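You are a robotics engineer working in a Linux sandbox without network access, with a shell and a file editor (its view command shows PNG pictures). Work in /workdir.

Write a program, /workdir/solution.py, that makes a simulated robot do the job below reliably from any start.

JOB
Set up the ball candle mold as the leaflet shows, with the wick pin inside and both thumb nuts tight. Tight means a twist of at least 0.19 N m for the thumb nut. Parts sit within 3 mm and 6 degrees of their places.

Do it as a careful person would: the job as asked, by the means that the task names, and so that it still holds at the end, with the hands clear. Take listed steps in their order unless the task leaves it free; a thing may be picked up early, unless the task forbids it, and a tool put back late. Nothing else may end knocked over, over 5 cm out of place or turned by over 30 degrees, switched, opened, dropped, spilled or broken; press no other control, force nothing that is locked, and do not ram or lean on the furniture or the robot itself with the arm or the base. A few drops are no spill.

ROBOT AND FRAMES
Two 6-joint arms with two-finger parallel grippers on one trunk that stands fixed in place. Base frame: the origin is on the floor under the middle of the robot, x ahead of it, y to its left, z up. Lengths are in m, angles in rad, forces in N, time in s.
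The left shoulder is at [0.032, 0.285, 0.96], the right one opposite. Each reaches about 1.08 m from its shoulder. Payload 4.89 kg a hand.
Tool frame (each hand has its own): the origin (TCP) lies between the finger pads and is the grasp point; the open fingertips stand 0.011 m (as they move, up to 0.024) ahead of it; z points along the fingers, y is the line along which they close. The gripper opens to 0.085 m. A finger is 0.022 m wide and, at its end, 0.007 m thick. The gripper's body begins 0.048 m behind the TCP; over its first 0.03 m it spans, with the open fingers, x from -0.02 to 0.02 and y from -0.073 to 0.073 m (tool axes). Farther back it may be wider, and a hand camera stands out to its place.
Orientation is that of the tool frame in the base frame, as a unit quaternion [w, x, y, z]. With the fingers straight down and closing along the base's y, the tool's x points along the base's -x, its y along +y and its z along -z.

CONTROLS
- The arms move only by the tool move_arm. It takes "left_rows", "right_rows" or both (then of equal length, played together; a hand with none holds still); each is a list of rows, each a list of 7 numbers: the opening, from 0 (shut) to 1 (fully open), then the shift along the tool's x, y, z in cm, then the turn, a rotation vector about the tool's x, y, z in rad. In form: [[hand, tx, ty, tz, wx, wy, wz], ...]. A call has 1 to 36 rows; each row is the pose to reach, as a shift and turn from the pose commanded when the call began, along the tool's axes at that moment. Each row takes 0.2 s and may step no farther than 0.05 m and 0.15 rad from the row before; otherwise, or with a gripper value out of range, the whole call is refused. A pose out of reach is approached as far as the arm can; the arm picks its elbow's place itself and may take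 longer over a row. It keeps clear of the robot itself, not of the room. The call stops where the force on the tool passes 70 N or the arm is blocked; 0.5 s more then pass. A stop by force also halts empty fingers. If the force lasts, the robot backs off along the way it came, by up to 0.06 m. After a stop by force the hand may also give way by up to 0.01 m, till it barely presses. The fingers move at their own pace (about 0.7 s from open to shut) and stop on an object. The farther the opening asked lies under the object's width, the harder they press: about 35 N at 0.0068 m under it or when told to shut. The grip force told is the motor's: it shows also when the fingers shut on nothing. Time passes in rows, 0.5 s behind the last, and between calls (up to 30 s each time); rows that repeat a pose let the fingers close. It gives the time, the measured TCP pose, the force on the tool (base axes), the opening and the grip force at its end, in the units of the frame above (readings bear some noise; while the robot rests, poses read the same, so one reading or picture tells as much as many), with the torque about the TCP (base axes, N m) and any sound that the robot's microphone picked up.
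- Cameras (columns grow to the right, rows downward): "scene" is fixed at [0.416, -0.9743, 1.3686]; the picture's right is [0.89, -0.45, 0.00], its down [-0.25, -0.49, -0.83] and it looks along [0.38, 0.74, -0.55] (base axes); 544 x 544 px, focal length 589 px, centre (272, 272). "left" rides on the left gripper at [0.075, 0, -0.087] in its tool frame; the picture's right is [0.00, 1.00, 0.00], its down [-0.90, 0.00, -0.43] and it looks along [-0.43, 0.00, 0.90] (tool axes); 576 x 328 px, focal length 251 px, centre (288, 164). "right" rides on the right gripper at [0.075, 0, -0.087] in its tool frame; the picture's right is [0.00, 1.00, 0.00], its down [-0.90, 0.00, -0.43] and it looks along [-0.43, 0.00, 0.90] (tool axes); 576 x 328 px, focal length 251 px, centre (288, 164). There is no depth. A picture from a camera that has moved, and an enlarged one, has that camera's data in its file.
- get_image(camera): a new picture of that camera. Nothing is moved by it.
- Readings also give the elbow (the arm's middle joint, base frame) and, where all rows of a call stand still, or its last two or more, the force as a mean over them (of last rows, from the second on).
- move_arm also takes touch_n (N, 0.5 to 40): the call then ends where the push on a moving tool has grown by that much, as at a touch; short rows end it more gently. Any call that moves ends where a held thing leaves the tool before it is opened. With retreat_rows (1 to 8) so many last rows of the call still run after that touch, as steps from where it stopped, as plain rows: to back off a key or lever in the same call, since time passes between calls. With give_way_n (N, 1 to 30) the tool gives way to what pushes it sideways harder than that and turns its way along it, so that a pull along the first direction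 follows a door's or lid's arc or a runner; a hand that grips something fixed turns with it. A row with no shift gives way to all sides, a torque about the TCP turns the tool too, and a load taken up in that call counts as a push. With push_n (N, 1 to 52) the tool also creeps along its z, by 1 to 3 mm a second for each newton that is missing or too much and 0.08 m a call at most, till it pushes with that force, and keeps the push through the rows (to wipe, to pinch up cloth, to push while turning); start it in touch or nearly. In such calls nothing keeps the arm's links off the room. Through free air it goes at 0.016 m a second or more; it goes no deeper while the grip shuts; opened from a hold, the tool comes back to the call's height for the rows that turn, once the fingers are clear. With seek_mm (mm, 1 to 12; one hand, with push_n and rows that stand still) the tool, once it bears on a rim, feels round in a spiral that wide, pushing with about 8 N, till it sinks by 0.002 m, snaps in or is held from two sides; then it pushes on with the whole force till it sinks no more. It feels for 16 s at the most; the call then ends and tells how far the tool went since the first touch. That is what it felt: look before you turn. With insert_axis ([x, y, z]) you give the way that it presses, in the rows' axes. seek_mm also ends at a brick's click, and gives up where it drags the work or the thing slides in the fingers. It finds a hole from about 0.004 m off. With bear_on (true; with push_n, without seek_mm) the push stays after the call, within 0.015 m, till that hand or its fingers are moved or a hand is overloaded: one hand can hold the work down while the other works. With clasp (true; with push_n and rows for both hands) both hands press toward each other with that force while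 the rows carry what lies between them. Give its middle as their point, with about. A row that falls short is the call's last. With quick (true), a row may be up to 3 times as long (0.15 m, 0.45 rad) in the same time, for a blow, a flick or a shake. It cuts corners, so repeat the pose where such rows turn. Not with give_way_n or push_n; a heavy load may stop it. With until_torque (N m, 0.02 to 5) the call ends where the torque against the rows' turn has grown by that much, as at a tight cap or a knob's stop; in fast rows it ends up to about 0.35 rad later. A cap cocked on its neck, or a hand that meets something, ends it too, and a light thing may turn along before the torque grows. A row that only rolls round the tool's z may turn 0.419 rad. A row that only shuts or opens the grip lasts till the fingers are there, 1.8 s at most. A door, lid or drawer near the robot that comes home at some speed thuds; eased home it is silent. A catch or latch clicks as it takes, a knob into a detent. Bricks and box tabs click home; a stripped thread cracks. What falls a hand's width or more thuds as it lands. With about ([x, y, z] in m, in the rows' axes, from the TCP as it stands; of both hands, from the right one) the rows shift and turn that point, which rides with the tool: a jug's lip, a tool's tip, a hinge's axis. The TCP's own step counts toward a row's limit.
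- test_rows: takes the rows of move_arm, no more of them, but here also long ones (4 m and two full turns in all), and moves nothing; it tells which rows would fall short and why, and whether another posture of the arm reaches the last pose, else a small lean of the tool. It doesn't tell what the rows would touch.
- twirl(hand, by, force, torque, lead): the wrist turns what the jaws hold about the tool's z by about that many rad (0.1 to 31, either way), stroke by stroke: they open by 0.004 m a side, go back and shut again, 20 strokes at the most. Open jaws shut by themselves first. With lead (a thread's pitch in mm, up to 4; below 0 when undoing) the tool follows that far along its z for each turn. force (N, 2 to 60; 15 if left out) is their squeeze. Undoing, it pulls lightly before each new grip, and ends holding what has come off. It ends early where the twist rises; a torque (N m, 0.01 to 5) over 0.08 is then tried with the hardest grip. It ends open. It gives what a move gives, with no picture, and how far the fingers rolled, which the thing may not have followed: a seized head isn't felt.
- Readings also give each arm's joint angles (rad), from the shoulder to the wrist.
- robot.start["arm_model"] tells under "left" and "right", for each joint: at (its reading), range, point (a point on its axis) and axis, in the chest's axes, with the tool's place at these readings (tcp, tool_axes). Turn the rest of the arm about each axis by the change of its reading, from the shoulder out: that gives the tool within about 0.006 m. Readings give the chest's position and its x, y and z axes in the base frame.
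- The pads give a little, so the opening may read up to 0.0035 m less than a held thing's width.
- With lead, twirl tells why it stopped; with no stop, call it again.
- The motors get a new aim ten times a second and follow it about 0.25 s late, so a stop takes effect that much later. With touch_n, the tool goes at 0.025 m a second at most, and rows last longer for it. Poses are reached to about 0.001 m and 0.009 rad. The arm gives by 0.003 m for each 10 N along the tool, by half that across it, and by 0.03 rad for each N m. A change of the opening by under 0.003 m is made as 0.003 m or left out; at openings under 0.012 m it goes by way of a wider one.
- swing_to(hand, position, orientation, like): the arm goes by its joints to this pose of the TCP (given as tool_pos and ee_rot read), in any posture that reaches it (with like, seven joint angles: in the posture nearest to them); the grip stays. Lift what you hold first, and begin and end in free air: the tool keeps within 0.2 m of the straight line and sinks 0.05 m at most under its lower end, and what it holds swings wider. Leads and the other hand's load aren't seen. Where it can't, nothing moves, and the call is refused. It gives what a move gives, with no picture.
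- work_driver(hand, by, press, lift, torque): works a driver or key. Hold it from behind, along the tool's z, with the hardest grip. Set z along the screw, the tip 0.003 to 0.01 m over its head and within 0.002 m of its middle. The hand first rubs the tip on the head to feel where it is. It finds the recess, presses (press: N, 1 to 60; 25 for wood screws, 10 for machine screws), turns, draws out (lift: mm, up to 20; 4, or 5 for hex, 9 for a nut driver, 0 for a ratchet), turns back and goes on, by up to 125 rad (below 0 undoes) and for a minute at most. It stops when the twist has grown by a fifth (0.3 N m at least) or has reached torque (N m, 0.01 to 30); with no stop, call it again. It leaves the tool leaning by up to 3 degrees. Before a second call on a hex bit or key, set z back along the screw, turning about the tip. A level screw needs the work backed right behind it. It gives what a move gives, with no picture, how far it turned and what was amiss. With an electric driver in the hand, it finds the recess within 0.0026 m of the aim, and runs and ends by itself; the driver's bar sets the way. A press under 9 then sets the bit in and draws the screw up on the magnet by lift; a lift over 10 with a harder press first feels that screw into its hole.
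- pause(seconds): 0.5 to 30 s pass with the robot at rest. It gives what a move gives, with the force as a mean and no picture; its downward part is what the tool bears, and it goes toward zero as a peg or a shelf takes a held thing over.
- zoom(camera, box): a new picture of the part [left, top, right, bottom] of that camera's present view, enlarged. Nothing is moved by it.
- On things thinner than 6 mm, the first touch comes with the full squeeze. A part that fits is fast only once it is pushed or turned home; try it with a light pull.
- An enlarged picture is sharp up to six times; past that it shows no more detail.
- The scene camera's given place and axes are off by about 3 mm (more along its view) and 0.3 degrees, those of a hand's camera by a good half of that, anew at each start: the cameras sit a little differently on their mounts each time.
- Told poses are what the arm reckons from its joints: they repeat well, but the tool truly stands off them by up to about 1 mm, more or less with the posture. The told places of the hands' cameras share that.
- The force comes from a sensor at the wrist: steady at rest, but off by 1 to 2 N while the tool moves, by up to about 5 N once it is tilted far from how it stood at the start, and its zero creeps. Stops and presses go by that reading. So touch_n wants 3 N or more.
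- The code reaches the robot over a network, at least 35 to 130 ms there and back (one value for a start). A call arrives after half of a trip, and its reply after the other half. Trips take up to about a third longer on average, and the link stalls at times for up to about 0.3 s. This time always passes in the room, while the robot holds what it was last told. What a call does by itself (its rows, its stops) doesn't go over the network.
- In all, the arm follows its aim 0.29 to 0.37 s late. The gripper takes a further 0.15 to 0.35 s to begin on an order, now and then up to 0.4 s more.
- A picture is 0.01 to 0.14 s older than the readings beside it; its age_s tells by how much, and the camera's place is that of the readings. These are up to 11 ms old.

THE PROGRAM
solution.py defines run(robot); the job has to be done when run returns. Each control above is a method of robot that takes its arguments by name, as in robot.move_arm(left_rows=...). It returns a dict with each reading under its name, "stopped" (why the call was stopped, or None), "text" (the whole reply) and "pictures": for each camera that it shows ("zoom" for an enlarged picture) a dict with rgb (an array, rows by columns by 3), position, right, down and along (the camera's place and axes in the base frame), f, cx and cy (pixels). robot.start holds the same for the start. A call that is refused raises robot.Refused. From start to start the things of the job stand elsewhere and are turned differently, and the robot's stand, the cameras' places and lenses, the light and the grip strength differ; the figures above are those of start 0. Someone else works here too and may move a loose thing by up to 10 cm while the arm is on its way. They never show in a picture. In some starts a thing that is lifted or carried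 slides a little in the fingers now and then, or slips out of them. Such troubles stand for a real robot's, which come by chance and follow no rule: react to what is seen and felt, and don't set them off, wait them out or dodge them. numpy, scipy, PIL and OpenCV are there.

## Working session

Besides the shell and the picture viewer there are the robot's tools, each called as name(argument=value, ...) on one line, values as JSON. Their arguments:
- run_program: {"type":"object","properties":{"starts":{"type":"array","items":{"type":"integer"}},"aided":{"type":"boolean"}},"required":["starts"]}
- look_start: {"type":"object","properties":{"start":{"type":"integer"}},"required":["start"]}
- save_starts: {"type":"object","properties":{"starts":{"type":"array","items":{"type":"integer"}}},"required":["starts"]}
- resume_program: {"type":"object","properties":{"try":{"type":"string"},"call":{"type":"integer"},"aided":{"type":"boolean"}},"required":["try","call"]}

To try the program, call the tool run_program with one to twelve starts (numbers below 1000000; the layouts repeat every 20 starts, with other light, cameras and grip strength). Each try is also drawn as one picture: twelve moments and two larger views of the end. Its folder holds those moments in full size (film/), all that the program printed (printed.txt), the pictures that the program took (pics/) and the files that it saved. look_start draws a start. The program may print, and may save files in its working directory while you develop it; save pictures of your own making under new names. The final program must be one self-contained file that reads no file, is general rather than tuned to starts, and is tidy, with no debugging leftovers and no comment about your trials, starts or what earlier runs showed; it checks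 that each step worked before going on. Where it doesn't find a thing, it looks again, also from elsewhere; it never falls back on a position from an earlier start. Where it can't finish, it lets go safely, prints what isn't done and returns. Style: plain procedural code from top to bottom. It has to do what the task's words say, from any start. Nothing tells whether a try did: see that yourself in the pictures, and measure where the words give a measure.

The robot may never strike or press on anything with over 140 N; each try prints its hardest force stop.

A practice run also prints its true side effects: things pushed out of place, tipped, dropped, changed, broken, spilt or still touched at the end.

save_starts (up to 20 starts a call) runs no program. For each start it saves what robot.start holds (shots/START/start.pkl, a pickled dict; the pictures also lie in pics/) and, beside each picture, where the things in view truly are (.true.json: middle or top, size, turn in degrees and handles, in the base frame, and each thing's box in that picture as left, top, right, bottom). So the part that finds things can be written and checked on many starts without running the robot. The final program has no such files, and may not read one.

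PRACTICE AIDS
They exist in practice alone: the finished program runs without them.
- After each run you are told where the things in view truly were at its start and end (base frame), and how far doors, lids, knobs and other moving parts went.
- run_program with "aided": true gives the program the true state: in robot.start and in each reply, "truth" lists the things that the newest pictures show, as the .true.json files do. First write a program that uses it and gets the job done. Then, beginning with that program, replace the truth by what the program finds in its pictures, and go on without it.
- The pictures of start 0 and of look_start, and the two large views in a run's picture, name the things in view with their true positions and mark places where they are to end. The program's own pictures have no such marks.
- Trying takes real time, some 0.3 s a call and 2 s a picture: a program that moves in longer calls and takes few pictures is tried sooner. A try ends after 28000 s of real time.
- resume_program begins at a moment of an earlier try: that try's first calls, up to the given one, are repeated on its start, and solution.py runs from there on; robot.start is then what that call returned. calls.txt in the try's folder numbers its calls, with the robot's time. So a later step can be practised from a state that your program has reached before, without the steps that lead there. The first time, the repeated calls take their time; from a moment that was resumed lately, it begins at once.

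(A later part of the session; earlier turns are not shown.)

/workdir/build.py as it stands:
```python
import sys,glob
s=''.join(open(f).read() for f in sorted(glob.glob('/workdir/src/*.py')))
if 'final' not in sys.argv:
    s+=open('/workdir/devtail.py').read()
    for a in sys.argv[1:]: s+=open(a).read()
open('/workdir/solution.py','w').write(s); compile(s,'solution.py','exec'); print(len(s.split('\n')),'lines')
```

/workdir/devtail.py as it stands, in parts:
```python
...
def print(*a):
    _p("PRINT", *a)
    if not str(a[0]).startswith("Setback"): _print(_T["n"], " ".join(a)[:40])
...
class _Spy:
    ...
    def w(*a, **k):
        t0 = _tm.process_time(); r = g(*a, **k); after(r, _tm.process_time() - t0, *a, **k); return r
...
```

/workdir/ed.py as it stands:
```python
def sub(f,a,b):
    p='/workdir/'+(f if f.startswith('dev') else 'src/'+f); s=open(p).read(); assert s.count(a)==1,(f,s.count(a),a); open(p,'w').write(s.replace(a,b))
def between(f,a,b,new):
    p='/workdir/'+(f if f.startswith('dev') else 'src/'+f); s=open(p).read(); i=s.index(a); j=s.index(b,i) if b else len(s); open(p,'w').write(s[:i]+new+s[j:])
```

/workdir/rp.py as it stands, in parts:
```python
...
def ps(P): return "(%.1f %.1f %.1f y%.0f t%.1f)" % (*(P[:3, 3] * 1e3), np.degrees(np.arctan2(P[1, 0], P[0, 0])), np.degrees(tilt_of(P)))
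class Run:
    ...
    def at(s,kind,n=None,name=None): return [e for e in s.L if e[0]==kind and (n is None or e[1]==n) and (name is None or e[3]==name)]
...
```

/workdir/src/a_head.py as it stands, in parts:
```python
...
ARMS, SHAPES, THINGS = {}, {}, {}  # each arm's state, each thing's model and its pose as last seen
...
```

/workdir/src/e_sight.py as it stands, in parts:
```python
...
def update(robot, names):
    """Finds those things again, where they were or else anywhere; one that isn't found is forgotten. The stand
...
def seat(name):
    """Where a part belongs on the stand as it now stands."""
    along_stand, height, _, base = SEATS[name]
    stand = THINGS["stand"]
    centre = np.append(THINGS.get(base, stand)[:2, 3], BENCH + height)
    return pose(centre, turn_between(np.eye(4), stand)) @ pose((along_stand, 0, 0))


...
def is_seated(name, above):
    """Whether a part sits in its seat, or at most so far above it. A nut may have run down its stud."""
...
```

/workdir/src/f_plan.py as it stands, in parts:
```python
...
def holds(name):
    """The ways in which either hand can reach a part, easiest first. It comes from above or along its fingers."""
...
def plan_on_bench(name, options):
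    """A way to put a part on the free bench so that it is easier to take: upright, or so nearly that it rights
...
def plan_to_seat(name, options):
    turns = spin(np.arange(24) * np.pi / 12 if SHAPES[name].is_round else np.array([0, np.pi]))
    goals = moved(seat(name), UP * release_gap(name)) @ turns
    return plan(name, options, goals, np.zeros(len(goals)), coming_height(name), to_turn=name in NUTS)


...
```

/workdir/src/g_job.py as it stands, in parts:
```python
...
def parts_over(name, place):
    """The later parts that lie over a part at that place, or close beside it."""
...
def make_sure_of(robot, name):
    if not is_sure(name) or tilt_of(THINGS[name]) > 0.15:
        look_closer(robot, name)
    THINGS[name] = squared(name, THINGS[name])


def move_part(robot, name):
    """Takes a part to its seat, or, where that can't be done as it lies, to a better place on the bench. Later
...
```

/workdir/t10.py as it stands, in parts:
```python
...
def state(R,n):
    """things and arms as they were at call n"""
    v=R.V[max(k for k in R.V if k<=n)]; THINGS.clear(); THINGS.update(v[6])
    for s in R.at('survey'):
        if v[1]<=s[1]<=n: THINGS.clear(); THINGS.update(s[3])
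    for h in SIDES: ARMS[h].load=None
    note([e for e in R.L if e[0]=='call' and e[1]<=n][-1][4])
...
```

```bash
cd /workdir; grep -n -E "INJECT|Setback|NUDGE|PLAN.* [0-9]|SURVEY" runs/024_start86/out.txt | cut -c1-200 | tail -40; cat devtail.py
```

```text
200:[346 773] PLAN wick pin None 0s
201:[346 773] PLAN wick pin None 0s
202:[346 773] PLAN wick pin None 0s
203:[346 773] NUDGE wick pin left (713 -122 772.6 y180 t146) [40.  0.  0.] False 1s
204:[362 822] SURVEY l 3s B77 G68 C71 F72 N67 D64 W76 (844 -120 747.7 y-178 t92) S66 L56
209:[369 841] PLAN wick pin None 0s
210:[369 841] PLAN wick pin None 0s
211:[369 841] PLAN wick pin None 0s
212:[369 841] PLAN wick pin None 0s
213:[369 841] PLAN wick pin None 1s
214:[369 841] PLAN wick pin None 0s
215:[369 841] NUDGE wick pin right (726 -128 774.0 y-90 t163) [40.  0.  0.] False 1s
217:[383 874] SURVEY l 3s B77 G68 C71 F71 N66 D65 W75 (844 -121 747.6 y-178 t92) S66 L56
223:[390 894] PLAN wick pin None 0s
224:[390 894] PLAN wick pin None 0s
225:[390 894] PLAN wick pin None 0s
226:[390 894] PLAN wick pin None 0s
227:[390 894] PLAN wick pin left 10.82 [ 0.  0. 90.]  tool (752 -116 766.7 y3 t163) end (746 87 774.3 y33 t165) 1s
231:[400 932] PRINT Setback: the fingers have not got hold of the wick pin
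232:[408 942] SURVEY l 3s B77 G68 C71 F72 N66 D63 W77 (844 -120 747.5 y-178 t92) S66 L57
237:[415 962] PLAN wick pin None 0s
238:[415 962] PLAN wick pin None 0s
239:[415 962] PLAN wick pin None 0s
240:[415 962] PLAN wick pin None 0s
241:[415 962] PLAN wick pin left 11.07 [ 0.  0. 90.]  tool (752 -116 767.2 y-177 t163) end (754 85 774.3 y-177 t165) 1s
246:[427 989] PRINT Setback: the fingers have not got hold of the wick pin
247:[435 999] SURVEY l 3s B77 G68 C70 F71 N66 D65 W75 (844 -120 747.7 y-178 t92) S66 L56
252:[442 1019] PLAN wick pin None 0s
253:[442 1019] PLAN wick pin None 0s
254:[442 1019] PLAN wick pin None 0s
255:[442 1019] PLAN wick pin None 0s
256:[442 1019] PLAN wick pin left 13.42 [ 0.  0. 90.]  tool (752 -116 766.8 y3 t163) end (746 77 774.3 y33 t165) 1s
260:[452 1043] PRINT Setback: the fingers have not got hold of the wick pin
261:[460 1053] SURVEY l 3s B77 G68 C71 F71 N65 D65 W76 (844 -120 747.5 y-178 t92) S66 L57
267:[467 1072] PLAN wick pin None 0s
268:[467 1072] PLAN wick pin None 0s
269:[467 1072] PLAN wick pin None 0s
270:[467 1072] PLAN wick pin None 0s
271:[467 1072] PLAN wick pin left 13.35 [ 0.  0. 90.]  tool (752 -116 766.8 y-177 t163) end (754 85 774.3 y-177 t165) 1s
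272:[467 1072] NUDGE wick pin right (714 -114 773.9 y150 t146) [40.  0.  0.] False 1s


# ======== development logging (not part of the final program)
import pickle as _pk, time as _tm, traceback as _tb
_f = open("out.txt", "w"); _T = {"t": 0, "n": 0, "truth": [], "t0": _tm.time()}; _LOG = []; _VIEWS = []
np.set_printoptions(precision=1, suppress=True, linewidth=200)
_CAP = 4500
_N = {'stand': 'mold stand', 'lower half': 'lower mold half', 'wick pin': 'wick pin', 'gasket': 'red gasket', 'dome': 'domed mold half', 'first nut': 'thumb nut', 'second nut': 'thumb nut', 'cup': 'yellow pouring cup', 'board': 'parts board'}
def _p(*a): _f.write("[%d %.0f] " % (_T["n"], _T["t"]) + " ".join(str(x) for x in a) + "\n"); _f.flush()
_print = print
def print(*a):
    _p("PRINT", *a)
    if not str(a[0]).startswith("Setback"): _print(_T["n"], " ".join(a)[:40])
def _ps(P): return "(%.0f %.0f %.1f y%.0f t%.0f)" % (*(P[:3, 3] * 1e3), np.degrees(np.arctan2(P[1, 0], P[0, 0])), np.degrees(tilt_of(P)))
def _err(name, P):
    e = _errv(name, P)
    return "" if e is None else "err %s y%.0f T%d" % (e[0] * 1e3, e[1], e[2])
def _errv(name, P):
    L = [t for t in _T["truth"] if t["name"] == _N[name]]
    if not L: return None
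    sk = to_base(P, SHAPES[name].skin); H = {"stand": 62, "lower half": 34, "wick pin": 108, "gasket": 3, "dome": 42, "cup": 35, "board": 15}.get(name, 26) * MM
    c = to_base(P, UP * H / 2); t = min(L, key=lambda t: np.linalg.norm(c - t["centre"]))
    per = 1e-9 if SHAPES[name].is_round else 90 if name == "board" else 180
    return c - t["centre"], (np.degrees(np.arctan2(P[1, 0], P[0, 0])) - t["yaw"] + per / 2) % per - per / 2, t["tilt"]
class _Spy:
    def __init__(s, robot): s.r = robot; s.start = robot.start; s.Refused = robot.Refused
    def __getattr__(s, name):
        def f(**kw):
            if _tm.time() - _T["t0"] > _CAP: raise RuntimeError("time cap")
            kw = _fault(s, name, kw)
            r = getattr(s.r, name)(**kw); _T["n"] += 1; _T["t"] = r.get("t", _T["t"])
            if r.get("truth"): _T["truth"] = r["truth"] + ([t for t in _T["truth"] if t["name"] not in [u["name"] for u in r["truth"]]])
            h = kw.get("hand") or ("left" if "left_rows" in kw else "right")
            if name != "zoom":
                _LOG.append(("call", _T["n"], name, kw, {k: v for k, v in r.items() if k not in ("pictures", "truth")}))
                if r["stopped"] or name == "twirl" or "sound" in r["text"] or "push_n" in kw:
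                    _p("   ", name, h, "F", r.get(h + "_contact_force"), "M", r.get(h + "_moment"), "w", r.get(h + "_opening"), r.get("fingers rolled", ""), (r["stopped"] or "")[:75], r.get("sound", ""))
            else: _T["pic"] = r["pictures"]["zoom"]
            return r
        return f
def _fault(s, name, kw):
    return kw
def _wrap(fn, after):
    g = globals()[fn]
    def w(*a, **k):
        t0 = _tm.process_time(); r = g(*a, **k); after(r, _tm.process_time() - t0, *a, **k); return r
    globals()[fn] = w
def _ids(views): return [v.n for v in views]
def _look(v, dt, robot, hand, pts):
    v.n = _T["n"]; _LOG.append(("view", v.n, hand, {k: x for k, x in _T["pic"].items() if k != "rgb"}, v.camera.copy(), v.hands, dict(THINGS), list(_T["truth"])))
_wrap("look", _look)
_S = {"on": 0, "L": []}
def _refine(r, dt, views, name, guess, slack=0.003, b=False):
    _LOG.append(("refine", _T["n"], _ids(views), name, guess, slack, r, dict(THINGS)))
    if _S["on"]: _S["L"].append((name, r[0], r[1]))
    else: _p("  refine", name, "%.2f" % r[0], _ps(r[1]), _err(name, r[1]))
_wrap("refine", _refine)
_wrap("search", lambda r, dt, views, model, region, tilts, others: _p("  search", np.round(region, 2).ravel().tolist(), len(views), np.round(tilts[:2], 1), ["%.2f" % s for s in sorted([s for s, _ in r])[::-1][:3]], "%.0fs" % dt))
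_update0 = update
def update(robot, names):
    _S["on"], _S["L"] = 1, []
    try: _update0(robot, names)
    finally: _S["on"] = 0
    out = []
    for name in names:
        if name not in THINGS: out.append("%s:LOST(%s)" % (name, " ".join("%.2f" % s for n, s, P in _S["L"] if n == name))); continue
        if name == "stand" and _T.get("upd"): _T["upd"] = [u for u in _T["upd"] if u[0] != "S" or len(u) > 3]
        sc = [s for n, s, P in _S["L"] if n == name and P is THINGS[name]][0]; e = _errv(name, THINGS[name]); k = len([1 for n, s, P in _S["L"] if n == name])
        bad = e is not None and (np.linalg.norm(e[0][:2]) > 2.5e-3 or abs(e[0][2]) > 3e-3 or abs(e[1]) > 3 or abs(np.degrees(tilt_of(THINGS[name])) - e[2]) > 3)
        out.append("%s%d%s" % (name[0].upper() if name != "second nut" else "N", round(sc * 100), "*" * (k - 1)) + (" !%s %s" % (_ps(THINGS[name]), _err(name, THINGS[name])) if bad else " " + _ps(THINGS[name]) if tilt_of(THINGS[name]) > 0.1 else ""))
    _T["upd"] = _T.get("upd", []) + out
_wrap("look_closer", lambda r, dt, robot, name: _p("CLOSER", name, _ps(THINGS[name]), _err(name, THINGS[name]), "%.0fs" % dt))
_wrap("plan_nudge", lambda r, dt, name: _p("NUDGE", name, *([r[0], _ps(r[1]), r[2] * 1e3, r[3]] if r else [None]), "%.0fs" % dt))
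_wrap("fit_mount", lambda r, dt, *a: _p("mount", r[0][:3, 3] * 1e3, turn_between(np.eye(4), r[0]) * 1e3, _ps(r[1]), "%.2f" % r[2]))
_wrap("calibrate", lambda r, dt, *a: _p("offsets", [(a.offset * 1e3, a.home_offset * 1e3) for a in ARMS.values()]))
_wrap("survey", lambda r, dt, *a: (_p("SURVEY", "".join(n[0] if n != "second nut" else "n" for n in r), "%.0fs" % dt, *_T.pop("upd", [])), _LOG.append(("survey", _T["n"], r, dict(THINGS)))))
def _plan(r, dt, name, *a, **k):
    if r:
        tool = THINGS[name] @ np.linalg.inv(r.held); end = r.goal @ np.linalg.inv(r.held)
        _p("PLAN", name, r.hand, "%.2f" % r.cost, r.grip.point * 1e3, "axial" * int(r.back[2] < 0.999), "tool", _ps(tool), "end", _ps(end), "%.0fs" % dt)
    else: _p("PLAN", name, None, "%.0fs" % dt)
_wrap("plan", _plan)
_fit0 = fit
def fit(views, model, guess, slack, others=(), frame=None, tries=60):
    r = _fit0(views, model, guess, slack, others, frame, tries)
    if frame is not None and not any(a.load for a in ARMS.values()): _p("  pin %.2f" % r[1])
    elif frame is not None:
        name = [a.load for a in ARMS.values() if a.load][0]
        _LOG.append(("held", _T["n"], _ids(views), name, guess, slack, frame, r, dict(THINGS)))
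        _T["held"] = _T.get("held", []) + [(r[1], r[0], guess)]
    return r
_ml0 = measure_load
def measure_load(robot, hand, bases):
    _S["on"], _S["L"], _T["held"], name = 1, [], [], ARMS[hand].load
    try: return _ml0(robot, hand, bases)
    finally:
        _S["on"] = 0; P = THINGS[name]; g = _T["held"][0][2] if _T["held"] else P
        _p("  held", "%.2f/%.2f(%d)" % (_T["held"][0][0], max(h[0] for h in _T["held"]), len(_T["held"])) if _T["held"] else "", _ps(P), "mv", (P - g)[:3, 3] * 1e3, "%.0f" % np.degrees(apart(g, P)[1]), _err(name, P), *["%s%d %s" % (n[0].upper(), s * 100, _err(n, B)[4:-3]) for n, s, B in _S["L"] if B is THINGS.get(n)])
_wrap("take", lambda r, dt, robot, name, way: _p("TOOK", name, ARMS[way.hand].width))
_wrap("release", lambda r, dt, robot, hand: _p("RELEASED"))
_run0 = run
def run(robot):
    try: _run0(_Spy(robot))
    except Exception: _p(_tb.format_exc()); _print(_tb.format_exc()[-600:])
    finally: _pk.dump(_LOG, open("log2.pkl", "wb")); _print("real %.0fs %dMB" % (_tm.time() - _T["t0"], __import__("resource").getrusage(0).ru_maxrss // 1024))
```

```bash
cd /workdir; rm -rf old/src_ctx_d; cp -r src old/src_ctx_d; cat > /tmp/e.py <<'EOF'
import sys; sys.path.insert(0,'/workdir')
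from ed import *
between('g_job.py','def move_part(robot, name):','    keeps_failing =','''def move_part(robot, wanted):
    """Takes a part to its seat, or, where that can't be done as it lies, to a better place on the bench. Later
    parts that lie on its seat are set aside first, and if possible those on it. One that cannot be gripped is
    nudged."""
    names = parts_over(wanted, seat(wanted))[-1:]
    if not names:
        make_sure_of(robot, wanted)
        if is_seated(wanted, 0.002):
            return
        names = parts_over(wanted, THINGS[wanted])[-1:] + [wanted]
    for name in names:
        if name != wanted:
            make_sure_of(robot, name)
        options = holds(name)
        to_seat = name == wanted and plan_to_seat(name, options)
        way = to_seat or plan_on_bench(name, options)
        if way:
            break
''')
EOF
python /tmp/e.py; sed -n '/^def move_part/,/^def slide_stand/p' src/g_job.py
cat > t25.py <<'EOF'
from t10 import *
R=Run('024_start88')
for n in (378,470):
    state(R,n)
    print({k:ps(v) for k,v in THINGS.items()})
    print(parts_over('gasket',seat('gasket')), parts_over('gasket',THINGS['gasket']))
    o=holds('gasket'); w=plan_to_seat('gasket',o); print(w and (w.hand,w.cost,w.grip.point))
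EOF
python t25.py
```

```text
def move_part(robot, wanted):
    """Takes a part to its seat, or, where that can't be done as it lies, to a better place on the bench. Later
    parts that lie on its seat are set aside first, and if possible those on it. One that cannot be gripped is
    nudged."""
    names = parts_over(wanted, seat(wanted))[-1:]
    if not names:
        make_sure_of(robot, wanted)
        if is_seated(wanted, 0.002):
            return
        names = parts_over(wanted, THINGS[wanted])[-1:] + [wanted]
    for name in names:
        if name != wanted:
            make_sure_of(robot, name)
        options = holds(name)
        to_seat = name == wanted and plan_to_seat(name, options)
        way = to_seat or plan_on_bench(name, options)
        if way:
            break
    keeps_failing = len(MISSES) % 4 == 3 and tilt_of(THINGS[name]) > 0.15
    push = (keeps_failing or not way) and plan_nudge(name)
    if push:
        nudge(robot, *push)
    elif way:
        take(robot, name, way)
        (put_in_seat if to_seat else set_down)(robot, way.hand, way.goal)
        go_home(robot, way.hand)
    else:
        raise Setback(f"there is no way to take the {name}")


def slide_stand(robot, seated):
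{'stand': '(836.9 -5.7 740.0 y100 t0.0)', 'board': '(833.6 -190.4 740.0 y1 t0.0)', 'first nut': '(757.2 -143.6 744.7 y10 t0.0)', 'dome': '(913.1 159.2 740.9 y90 t0.0)', 'wick pin': '(837.0 -5.3 758.3 y100 t0.0)', 'lower half': '(836.3 -5.1 755.0 y100 t0.0)', 'cup': '(753.0 -66.8 745.9 y15 t58.6)', 'second nut': '(799.6 -143.3 745.0 y123 t0.0)'}Traceback (most recent call last):
  File "/workdir/t25.py", line 6, in <module>
    print(parts_over('gasket',seat('gasket')), parts_over('gasket',THINGS['gasket']))
                                                                   ~~~~~~^^^^^^^^^^
KeyError: 'gasket'
```

```bash
cd /workdir; cat > t25.py <<'EOF'
from t10 import *
R=Run('024_start88')
for s in R.at('survey')[-14::4]:
    state(R,s[1]); THINGS.clear(); THINGS.update(s[3])
    print(s[1],ps(THINGS['gasket']))
    print(parts_over('gasket',seat('gasket')), parts_over('gasket',THINGS['gasket']))
    o=holds('gasket'); w=plan_to_seat('gasket',o) or plan_on_bench('gasket',o); print(w and (w.hand,w.cost,w.grip.point))
EOF
python t25.py
```

```text
281 (843.2 -112.0 764.9 y43 t9.0)
[] ['second nut']
('right', np.float64(0.6364388221074019), array([-0.1,  0. ,  0. ]))
371 (835.7 -112.8 764.8 y53 t12.1)
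[] ['second nut']
('right', np.float64(0.3516365177348513), array([-0.1,  0. ,  0. ]))
462 (835.1 -111.5 764.5 y52 t11.9)
[] ['second nut']
('right', np.float64(0.3413929571742955), array([-0.1,  0. ,  0. ]))
556 (835.7 -109.0 764.1 y55 t10.1)
[] ['second nut']
('right', np.float64(0.6752552151238572), array([-0.1,  0. ,  0. ]))
```

```bash
cd /workdir; python build.py final; grep -n -i -E "truth|open\(|pickle|import os|debug|inject|trial|earlier run|start [0-9]" solution.py; awk 'length>120' solution.py | head; python -m pyflakes solution.py 2>&1 | head; cp solution.py old/final_v1.py; sed -n 1,470p solution.py | sed -n '100,470p'
```

```text
1623 lines
python3.13: No module named pyflakes

# ---------------------------------------------------------------- shapes of the things (mm)

def along(line, step):
    """Evenly spaced points on a polyline, and its direction at each."""
    line = np.array(line, float)
    run = np.append(0, np.cumsum(np.linalg.norm(np.diff(line, axis=0), axis=1)))
    count = max(1, round(run[-1] / step))
    at = (np.arange(count) + 0.5) * run[-1] / count
    points = np.stack([np.interp(at, run, column) for column in line.T], 1)
    return points, unit(np.diff(line, axis=0))[np.searchsorted(run, at) - 1]


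def arc(radius, start=0, end=360, centre=(0, 0)):
    angles = np.radians(np.linspace(start, end, 73))
    return [(centre[0] + radius * np.cos(a), centre[1] + radius * np.sin(a)) for a in angles]


def oblong(x0, x1, y0, y1):
    return [(x0, y0), (x1, y0), (x1, y1), (x0, y1), (x0, y0)]


def level(line, z):
    return [(x, y, z) for x, y in line]


def ring(radius, z, x=0, y=0):
    return level(arc(radius, centre=(x, y)), z)


def within(polygon, u, v):
    """Which of the points (u, v) lie inside the polygon."""
    raster = np.zeros((1200, 1200), np.uint8)
    cv2.fillPoly(raster, [np.int32(np.round(np.array(polygon) * 5) + 600)], 1)
    return raster[np.int32(np.round(v * 5)) + 600, np.int32(np.round(u * 5)) + 600] > 0


def shape(edges, lathes, slabs, step, colour=None, is_round=False, topples=0, rests=()):
    """A thing's model, in m. It is made of sharp edges, turned bodies (x, profile, the stretches of the
    profile that show as outlines) and flat bodies (outline, holes, bottom, top). It topples beyond a
    certain tilt, and then comes to rest at one of certain others."""
    points, tangents = map(np.vstack, zip(*[along(edge, step) for edge in edges]))
    walls = np.zeros((0, 5))
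    for x, _, stretches in lathes:
        for stretch in stretches:
            spots, ways = along(stretch, step)
            walls = np.vstack([walls, np.column_stack([np.full(len(spots), x), spots, ways])])
    low = np.minimum(points.min(0), 0) - 3
    high = np.maximum(points.max(0), walls[:, 2].max(initial=0) * UP) + 3
    gx, gy, gz = np.meshgrid(*[np.arange(a, b, 0.5) for a, b in zip(low, high)], indexing="ij", sparse=True)
    solid = np.zeros((gx.size, gy.size, gz.size), bool)
    for x, profile, _ in lathes:
        solid |= within(profile, np.minimum(np.hypot(gx - x, gy), 100), gz)
    for border, holes, bottom, top in slabs:
        face = within(border, gx, gy)
        for hole in holes:
            face &= ~within(hole, gx, gy)
        solid |= face & (gz >= bottom) & (gz <= top)
    core = ndimage.binary_erosion(solid)
    skin = RNG.permutation(np.argwhere(solid & ~core)) * 0.5 + low
    skin = skin[np.sort(np.unique(np.floor(skin / (1.6 * step)), axis=0, return_index=True)[1])]
    return SimpleNamespace(points=points * MM, tangents=tangents, walls=walls * [MM, MM, MM, 1, 1], rounding=0.0,
                           core=core, skin=skin * MM, low=low * MM, middle=(low + high) / 2 * MM,
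                           size=np.linalg.norm(points - (low + high) / 2, axis=1).max() * MM,
                           colour=colour, is_round=is_round, topples=topples, rests=rests)


def make_shapes():
    studs = (-STUD / MM, STUD / MM)
    plate, board = oblong(-75, 75, -45, 45), oblong(-95, 95, -73.5, 73.5)
    rails = [oblong(x - 4, x + 4, -64.5, 6.5) for x in (-26, 26)]
    sockets = [(arc(13, centre=(60, 48.5)), [arc(9, centre=(60, 48.5))], 5, 13),
               (arc(11, centre=(8, 48.5)), [arc(8, centre=(8, 48.5))], 5, 8)]
    pegs = [(arc(2.5, centre=(x, 48.5)), [], 5, 15) for x in (-75, -33)]
    flange = arc(39, 15, 165) + [(-65, 10), (-65, -10)] + arc(39, 195, 345) + [(65, -10), (65, 10), (37.7, 10.1)]
    holes = [arc(3.8, centre=(x, 0)) for x in studs]
    post = [(0, 13), (8, 13), (8, 44), (2.7, 44), (2.7, 61), (2.1, 62), (0, 62)]
    bowl = [(0, 0), (17, 0), *arc(31, -57, -7, (0, 34)), (31, 34), *arc(28, 0, -74, (0, 34)), (7.8, 3.5), (0, 3.5)]
    dome = [(31, 0), *arc(31, 7, 67), (12, 42), (9, 42), *arc(28, 71, 0)]
    pin = [(0, 0), (7, 0), (7, 3), (1.5, 3), (1.5, 104.5), (0.7, 108), (0, 108)]
    nut = [(3.2, 0), (7, 0), (7, 14), (12.4, 14), (12.4, 25), (11.5, 26), (3.2, 26)]
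    cup = [(6, 0), (8.3, 0), (8.3, 8), (12.2, 8), (24, 26), (24, 35), (21.8, 35), (21.8, 26), (6, 8)]
    shapes = {
        "stand": shape([level(plate, 12.6), level(plate[1:3], 3.2), level(plate[3:], 3.2)]
                       + [ring(7.9, 43.8, x) for x in studs],
                       [(x, post, [post[1:3], post[3:5]]) for x in studs], [(plate, [], 2, 12.5)], 2.5, "teal"),
        "board": shape([level(board, 4.6)] + [level(rail, 14) for rail in rails] + [ring(11, 8, 8, 48.5)],
                       [], [(board, [], 0, 5)] + [(rail, [], 5, 14) for rail in rails] + sockets + pegs, 3.0),
        "lower half": shape([level(line, z) for line in [flange] + holes for z in (30.5, 33.7)]
                            + [ring(28.2, 33.8), ring(7.8, 6.6), ring(17, 0)], [(0, bowl, [bowl[1:75]])],
                            [(flange, holes + [arc(28)], 30, 34)], 2.5, "steel", False, 0.65, (0.95, np.pi)),
        "wick pin": shape([ring(7, 0.3), ring(7, 3), ring(1.5, 3.2), ring(0.7, 108) * 3],
                          [(0, pin, [pin[3:6], pin[4:6]])], [], 1.5, None, True, 0.15, (1.52,)),
        "gasket": shape([level(line, z) for line in [flange, arc(28.1)] + holes for z in (0.5, 2.7)],
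                        [], [(flange, holes + [arc(28)], 0, 3)], 2.5, "red", False, 1.4),
        "dome": shape([level(line, z) for line in [flange] + holes for z in (0.6, 3.7)]
                      + [ring(30.7, 4), ring(12, 28.5), ring(12, 41.9), ring(8.8, 41.6), ring(28, 0)],
                      [(0, dome, [dome[1:75]])], [(flange, holes + [arc(28)], 0, 4)], 2.5, "steel", False,
                      1.1, (2.28, np.pi)),
        "first nut": shape([ring(11.6, 26), ring(12.4, 14.5), ring(3.2, 26), ring(7, 0), ring(3.2, 0)],
                           [(0, nut, [nut[1:3], nut[3:5]])], [], 1.0, "gold", True, 0.35, (1.57, 1.2, np.pi)),
        "cup": shape([ring(24, 35), ring(21.8, 35), ring(24, 26), ring(21.8, 26.5), ring(6, 8.7), ring(8.3, 0),
                      ring(6, 0)], [(0, cup, [cup[1:3], cup[3:6]])], [], 1.5, "gold", True, 0.33, (1.03, np.pi)),
    }
    shapes["second nut"] = shapes["first nut"]
    shapes["stand"].rounding = 1.1 * MM * np.isclose(shapes["stand"].points[:, 2], 12.6 * MM)
    shapes["wick pin"].size = 0.055
    return shapes


def fingertip(width):
    """How far the fingertips stand ahead of the TCP at that opening."""
    return 0.024 - 0.05685 + np.sqrt(0.05715 ** 2 - (width / 2 - 0.0058) ** 2)


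def in_hand(points, width, margin):
    """Which points (tool frame) lie within the margin of the fingers, their links, the body or the camera."""
    x, y, z = points[..., 0], np.abs(points[..., 1]), points[..., 2]
    out, back, inner = y - width / 2, fingertip(width) - z, min(margin, 0.002)
    finger = (np.abs(x) < 0.011 + margin) & (back > -margin) & (back < 0.05) & (out > -inner) \
        & (out < 0.007 + 0.4 * back + margin)
    margin *= 2
    links = (np.abs(x) < 0.02 + margin) & (back > 0.037 - margin) & (z > -0.1) & (y < 0.073 + margin) \
        & (out < 0.02 + 1.2 * (back - 0.037) + margin) \
        & ((out > -inner - (back - 0.037) * width / 0.085) | (z < margin - 0.048))
    body = (np.hypot(x, y) < 0.04 + margin) & (z < margin - 0.098) & (z > -0.3)
    boxes = (np.abs(x - 0.019) < 0.078 + margin) & (y < 0.018 + margin) & (np.abs(z + 0.105) < 0.021 + margin)
    return finger | links | body | boxes


# ---------------------------------------------------------------- fitting shapes to pictures

def make_view(picture, camera, hands):
    """A picture with its camera's pose, its gradients and the hands (pose, opening) that may hide things."""
    rgb = np.array(picture["rgb"], np.uint8)
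    smooth = cv2.GaussianBlur(np.float32(rgb), (0, 0), 0.7)
    grey = smooth.mean(2, keepdims=True)
    layers = grey + 2.0 * (smooth - grey)
    light = cv2.GaussianBlur(grey, (0, 0), 8) + 25
    du, dv = (cv2.Scharr(layers, -1, *order) / (32 * light[..., None]) for order in ((1, 0), (0, 1)))
    red, green, blue = np.log(smooth + 4).transpose(2, 0, 1)
    warm, deep = red - green, green - blue
    colours = {"teal": warm < -0.1, "red": (warm > 0.55) & (deep < warm), "gold": (deep > 0.75) & (warm < 0.75),
               "steel": np.abs(warm - 0.06) < 0.14, None: np.ones(warm.shape, bool)}
    colours["plain"] = ~(colours["teal"] | colours["red"] | colours["gold"])
    return SimpleNamespace(rgb=rgb, camera=camera, hands=hands, f=picture["f"], size=np.array(rgb.shape[1::-1]),
                           centre=np.array([picture["cx"], picture["cy"]]) - 0.5,
                           layers=layers, light=light, du=du, dv=dv, colours=colours, changed=None)


def with_changes(view, earlier, points):
    """The view, marked where it differs from an earlier one from about the same place, and round the points."""
    corners = np.array(level(oblong(BENCH_FRONT, WALL, -0.3, BENCH_END)[:4], BENCH + 0.01))
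    warp = cv2.getPerspectiveTransform(*np.float32([project(earlier, corners), project(view, corners)]))
    before = cv2.warpPerspective(np.float32(earlier.rgb), warp, view.size.tolist(), borderMode=cv2.BORDER_REPLICATE)
    before, now = (np.log(cv2.GaussianBlur(rgb, (0, 0), 0.9) + 25) for rgb in (before, np.float32(view.rgb)))
    before += np.median(now - before, (0, 1))
    change = np.linalg.norm(now - np.clip(now, cv2.erode(before, None), cv2.dilate(before, None)), axis=2)
    changed = cv2.dilate(np.clip(change / 0.12 - 0.5, 0, 1), None)
    for u, v in project(view, points).clip(-99, 9999):
        cv2.circle(changed, (round(u), round(v)), 3, 1, -1)
    return SimpleNamespace(**{**vars(view), "changed": changed})


def project(view, points):
    local = to_frame(view.camera, points)
    return local[..., :2] / np.maximum(local[..., 2:], 0.01) * view.f + view.centre


def lookup(view, layer, points):
    """The layer's values where the points show, and zero off the picture."""
    u, v = np.moveaxis(np.int32(np.clip(project(view, points) + 1.5, 0, view.size + 1)), -1, 0)
    return np.pad(layer, 1)[v, u]


def in_core(model, points):
    """Which points, in a thing's own frame, lie well inside it."""
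    cells = np.clip(np.int32((points - model.low) / (0.5 * MM) + 0.5), 0, np.array(model.core.shape) - 1)
    return model.core[cells[..., 0], cells[..., 1], cells[..., 2]]


def behind(eye, points, things):
    """Which points are hidden from the eye by the things (shape, pose)."""
    hidden, ways = np.zeros(len(points), bool), unit(eye - points)
    steps = np.cumsum(np.linspace(0.6, 2.0, 80))[:, None] * MM
    for model, place in things:
        to_middle = to_base(place, model.middle) - points
        near = np.flatnonzero(~hidden & (np.linalg.norm(np.cross(to_middle, ways), axis=1) < model.size + 0.01))
        starts, slopes = to_frame(place, points[near]), ways[near] @ place[:3, :3]
        hidden[near] = in_core(model, starts[:, None] + slopes[:, None] * steps).any(1)
    return hidden


def visible(view, points, things):
    pixels, eye = project(view, points), view.camera[:3, 3]
    seen = ((pixels > 3) & (pixels < view.size - 4)).all(1)
    seen[seen] = ~behind(eye, points[seen], things)
    for tool, width in view.hands:
        starts, end = to_frame(tool, points[seen])[:, None], to_frame(tool, eye)
        rays = starts + (end - 0.03 * unit(end - starts) - starts) * np.linspace(0.02, 1, 60)[:, None]
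        seen[seen] = ~in_hand(rays, width, 0.5 * MM).any(1)
    return seen


def outline(model, place, eye):
    """Points on the sharp edges and on the outlines of round walls as seen from the eye, each with
    the normal of the plane through the eye that touches the edge there."""
    x, radius, z, way_r, way_z = model.walls.T
    ex, ey, ez = to_frame(place, eye)
    outward = np.cross(model.tangents, UP)
    facing = (outward * ([ex, ey, ez] - model.points)).sum(1) > 0
    points, tangents = [model.points - outward * (model.rounding * facing)[:, None]], [model.tangents]
    cosine = (radius + way_r / way_z * (ez - z)) / np.hypot(ex - x, ey)
    for side in (-1, 1):
        angle = np.arctan2(ey, ex - x) + side * np.arccos(np.clip(cosine, -1, 1))
        c, s, real = np.cos(angle), np.sin(angle), np.abs(cosine) < 0.95
        points.append(np.column_stack([x + radius * c, radius * s, z])[real])
        tangents.append(np.column_stack([way_r * c, way_r * s, way_z])[real])
    points = to_base(place, np.vstack(points))
    return points, unit(np.cross(np.vstack(tangents) @ place[:3, :3].T, points - eye))


def edge_strength(slope):
    return slope ** 2 / (slope ** 2 + 0.03 ** 2)


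def edge_matches(view, model, place, others, span):
    """The visible outline points and their normals; for each the offsets (m) and strengths of the best
    picture edges within the span, and the size of a pixel there."""
    points, normals = outline(model, place, view.camera[:3, 3])
    seen = visible(view, points, [(model, place), *others])
    points, normals = points[seen], normals[seen]
    if len(points) == 0:
        return points, normals, np.zeros((0, 4)), np.zeros((0, 4)), np.zeros(0)
    across = normals @ view.camera[:3, :2]
    pixel = to_frame(view.camera, points)[:, 2] * np.linalg.norm(across, axis=1) / view.f
    across = unit(across)[:, None]
    sideways = across[..., ::-1] * [1, -1]
    count = int(min(span / pixel.mean(), 60)) + 3
    spots = project(view, points)[:, None] + np.arange(-count, count + 1)[:, None] * across
    du, dv = (sum(cv2.remap(layer, np.float32(spots + k * sideways), None, cv2.INTER_LINEAR)
                  for k in (-1.2, 0, 1.2)) / 3 for layer in (view.du, view.dv))
    slope, askew = (np.linalg.norm(du * way[..., :1] + dv * way[..., 1:], axis=2) for way in (across, sideways))
    before, here, after = slope[:, :-2], slope[:, 1:-1], slope[:, 2:]
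    peaks = np.maximum(here - 2 * askew[:, 1:-1], 0) * ((here > before) & (here >= after))
    offsets = np.arange(1 - count, count) + (after - before) / (2 * np.maximum(2 * here - before - after, 1e-6))
    best = np.argsort(-peaks, axis=1)[:, :4]
    return (points, normals, np.take_along_axis(offsets, best, 1) * pixel[:, None],
            edge_strength(np.take_along_axis(peaks, best, 1)), pixel)


def levers(points, normals, frame):
    """How far the points move along their normals with each shift and turn of the frame."""
    normals = normals @ frame[:3, :3]
    return np.hstack([normals, np.cross(to_frame(frame, points), normals)])


def best_step(matches, slack, gone, span, tries):
    """The change of the unknowns that brings most outline points onto picture edges, sought from many
    random beginnings, and how well each point then lies."""
    shifts, offsets, strengths, pixel = map(np.concatenate, zip(*matches))
    steps = RNG.normal(size=(tries, len(slack))) * slack * np.linspace(0, 0.3 if gone.any() else 1, tries)[:, None]
    for blur in np.geomspace(max(span / 5, 0.3 * MM), 0.15 * MM, 10):
        width = np.hypot(blur, 0.5 * pixel)[:, None]
        likely = strengths * np.exp(-0.5 * ((offsets - (steps @ shifts.T)[..., None]) / width) ** 2)
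        weight = 0.1 / (likely.sum(2) + 0.3) / width.T ** 2
        normal = (shifts.T * (weight * likely.sum(2))[:, None]) @ shifts + np.diag(slack ** -2)
        pull = (weight * (likely * offsets).sum(2)) @ shifts - gone / slack ** 2
        steps = np.linalg.solve(normal, pull[..., None])[..., 0]
    near = (strengths * np.exp(-0.25 * ((offsets - (steps @ shifts.T)[..., None]) / width) ** 2)).max(2)
    best = np.argmax(near.sum(1) - 2 * (((steps + gone) / slack) ** 2).sum(1))
    return steps[best], near[best]


def fit(views, model, guess, slack, others=(), frame=None, tries=60):
    """The pose near the guess that lays the model's edges best on those of the pictures, and the share
    of its visible edges that are there. Slack is how far it may be off, as shifts (m) and turns (rad)
    of the frame: by default the base axes through its middle. Each camera's aim may be a little off, too."""
    frame = pose(to_base(guess, model.middle)) if frame is None else frame
    span = 2 * max(slack[:3]) + model.size * max(slack[3:]) + MM
    slack = np.append(slack, [AIM_ERROR] * 2 * len(views))
    place, gone, views = guess, 0 * slack, [SimpleNamespace(**vars(view)) for view in views]
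    for count, reach in ((tries, span), (tries // 2, 0.3 * span), (1, 0)):
        matches = []
        for view, own in zip(views, np.eye(len(views))):
            points, normals, *rest = edge_matches(view, model, place, others, reach + MM)
            aim = -levers(points, normals, view.camera)[:, 3:5]
            matches.append((np.hstack([levers(points, normals, frame), np.kron(own, aim)]), *rest))
        step, near = best_step(matches, slack, gone, reach, count)
        place, gone = frame @ pose(step[:3], step[3:6]) @ np.linalg.inv(frame) @ place, gone + step
        for view, (pitch, yaw) in zip(views, step[6:].reshape(-1, 2)):
            view.camera = view.camera @ pose(turn=(pitch, yaw, 0))
    return place, near.sum() / (len(near) + 20)


def fit_mount(views, model, place):
    """From pictures of one thing on the bench, taken all round with one camera: the error of that
    camera's mount, the thing's pose and the share of its edges that are there."""
    slack = np.array([4 * MM, 4 * MM, 0.1 * MM, 1e-3, 1e-3, 0.02] + [2 * MM] * 3 + [0.003] * 3)
    mount, gone = np.eye(4), np.zeros(12)
    for count, reach in ((150, 7 * MM), (50, 2 * MM), (1, 0)):
        matches = []
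        for view in views:
            points, normals, *rest = edge_matches(view, model, place, [], reach + MM)
            matches.append((np.hstack([levers(points, normals, place), -levers(points, normals, view.camera)]), *rest))
        step, near = best_step(matches, slack, gone, reach, count)
        place, mount, gone = place @ pose(step[:3], step[3:6]), mount @ pose(step[6:9], step[9:]), gone + step
        for view in views:
            view.camera = view.camera @ pose(step[6:9], step[9:])
    return mount, place, near.sum() / (len(near) + 20)


# ---------------------------------------------------------------- searching the bench

def edge_direction(view, normals):
    """In which of eight directions the edges with those normals run in the picture."""
    across = normals @ view.camera[:3, :2]
    return np.round(np.arctan2(across[:, 1], across[:, 0]) * 8 / np.pi).astype(int) % 8


def thin_lines(view, offset):
    """By how much each pixel differs, in the same way, from both that lie that offset to its sides."""
    sides = [view.layers - cv2.warpAffine(view.layers, np.column_stack([np.eye(2), sign * offset]), view.size.tolist())
             for sign in (-1, 1)]
    contrast = np.sqrt(np.maximum((sides[0] * sides[1]).sum(2), 0)) - 0.3 * np.linalg.norm(sides[0] - sides[1], axis=2)
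    return np.maximum(contrast / view.light - 0.05, 0)


def search_layers(view, model, others):
    """Picture edges by direction (8 layers), thickened, and last the thing's colour; all without what the
    other known things account for, and without what has not changed since the thing was last seen."""
    eye, layers = view.camera[:3, 3], []
    pixel = (eye[2] - BENCH) * 1.15 / view.f
    changed = np.float32(1) if view.changed is None else view.changed
    for angle in np.arange(8) * np.pi / 8:
        c, s = np.float32([np.cos(angle), np.sin(angle)])
        slope, askew = (np.linalg.norm(view.du * u + view.dv * v, axis=2) for u, v in ((c, s), (-s, c)))
        layers.append(changed * edge_strength(np.maximum(slope - 2 * askew, 0)))
        if model is SHAPES["wick pin"]:
            ridge = edge_strength(0.25 * thin_lines(view, 0.003 / pixel * np.array([c, s])))
            layers[-1] = ridge if view.changed is None else (layers[-1] + changed * ridge) / 2
    colour = np.float32(view.colours["plain" if model.colour == "steel" else model.colour]) * changed
    border, ways = along(level(oblong(BENCH_FRONT, WALL, -0.4, BENCH_END), BENCH), 0.002)
    edges = [(border, np.cross(ways, border - eye))] + [outline(other, place, eye) for other, place in others]
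    points, normals = map(np.vstack, zip(*edges))
    seen = ~behind(eye, points, others)
    marks = [(layers[k], point) for point, way in zip(points[seen], edge_direction(view, normals[seen]))
             for k in (way - 1, way, way - 7)]
    marks += [(colour, point) for other, place in others if model.colour and other.colour == model.colour
              for point in to_base(place, other.skin)]
    for layer, point in marks:
        u, v = np.clip(project(view, point), -99, 9999)
        cv2.circle(layer, (round(u), round(v)), round(0.0028 / pixel), 0, -1)
    reach = cv2.getStructuringElement(cv2.MORPH_ELLIPSE, (2 * round(0.0017 / pixel) + 1,) * 2)
    layers = [cv2.GaussianBlur(cv2.dilate(layer, reach), (0, 0), MM / pixel) for layer in layers]
    return np.array([*(layers - 0.6 * np.mean(layers, 0)), cv2.GaussianBlur(colour, (0, 0), MM / pixel)], np.float32)


def orientations(model, tilts):
    """Turns that cover every heading, and every spin that matters, at those tilts."""
    step = min(0.3, 0.0065 / model.size)
    spins = [0] if model.is_round else np.arange(-np.pi / 2, np.pi / 2, step * (1.7 if max(tilts) > 0 else 0.8))
    step *= 1 if model.is_round else 2.5
    return [pose(turn=tilt * np.array([-np.sin(heading), np.cos(heading), 0])) @ spin(angle)
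            for tilt in tilts for angle in spins
            for heading in np.linspace(0, 2 * np.pi, max(1, round(2 * np.pi * np.sin(tilt) / step)), endpoint=False)]


def coarse_scores(view, layers, model, turned, middles, count):
    """How well the thing, turned like that, matches the layers with its middle at each of the places."""
    middle, eye = middles.mean(0), view.camera[:3, 3]
```

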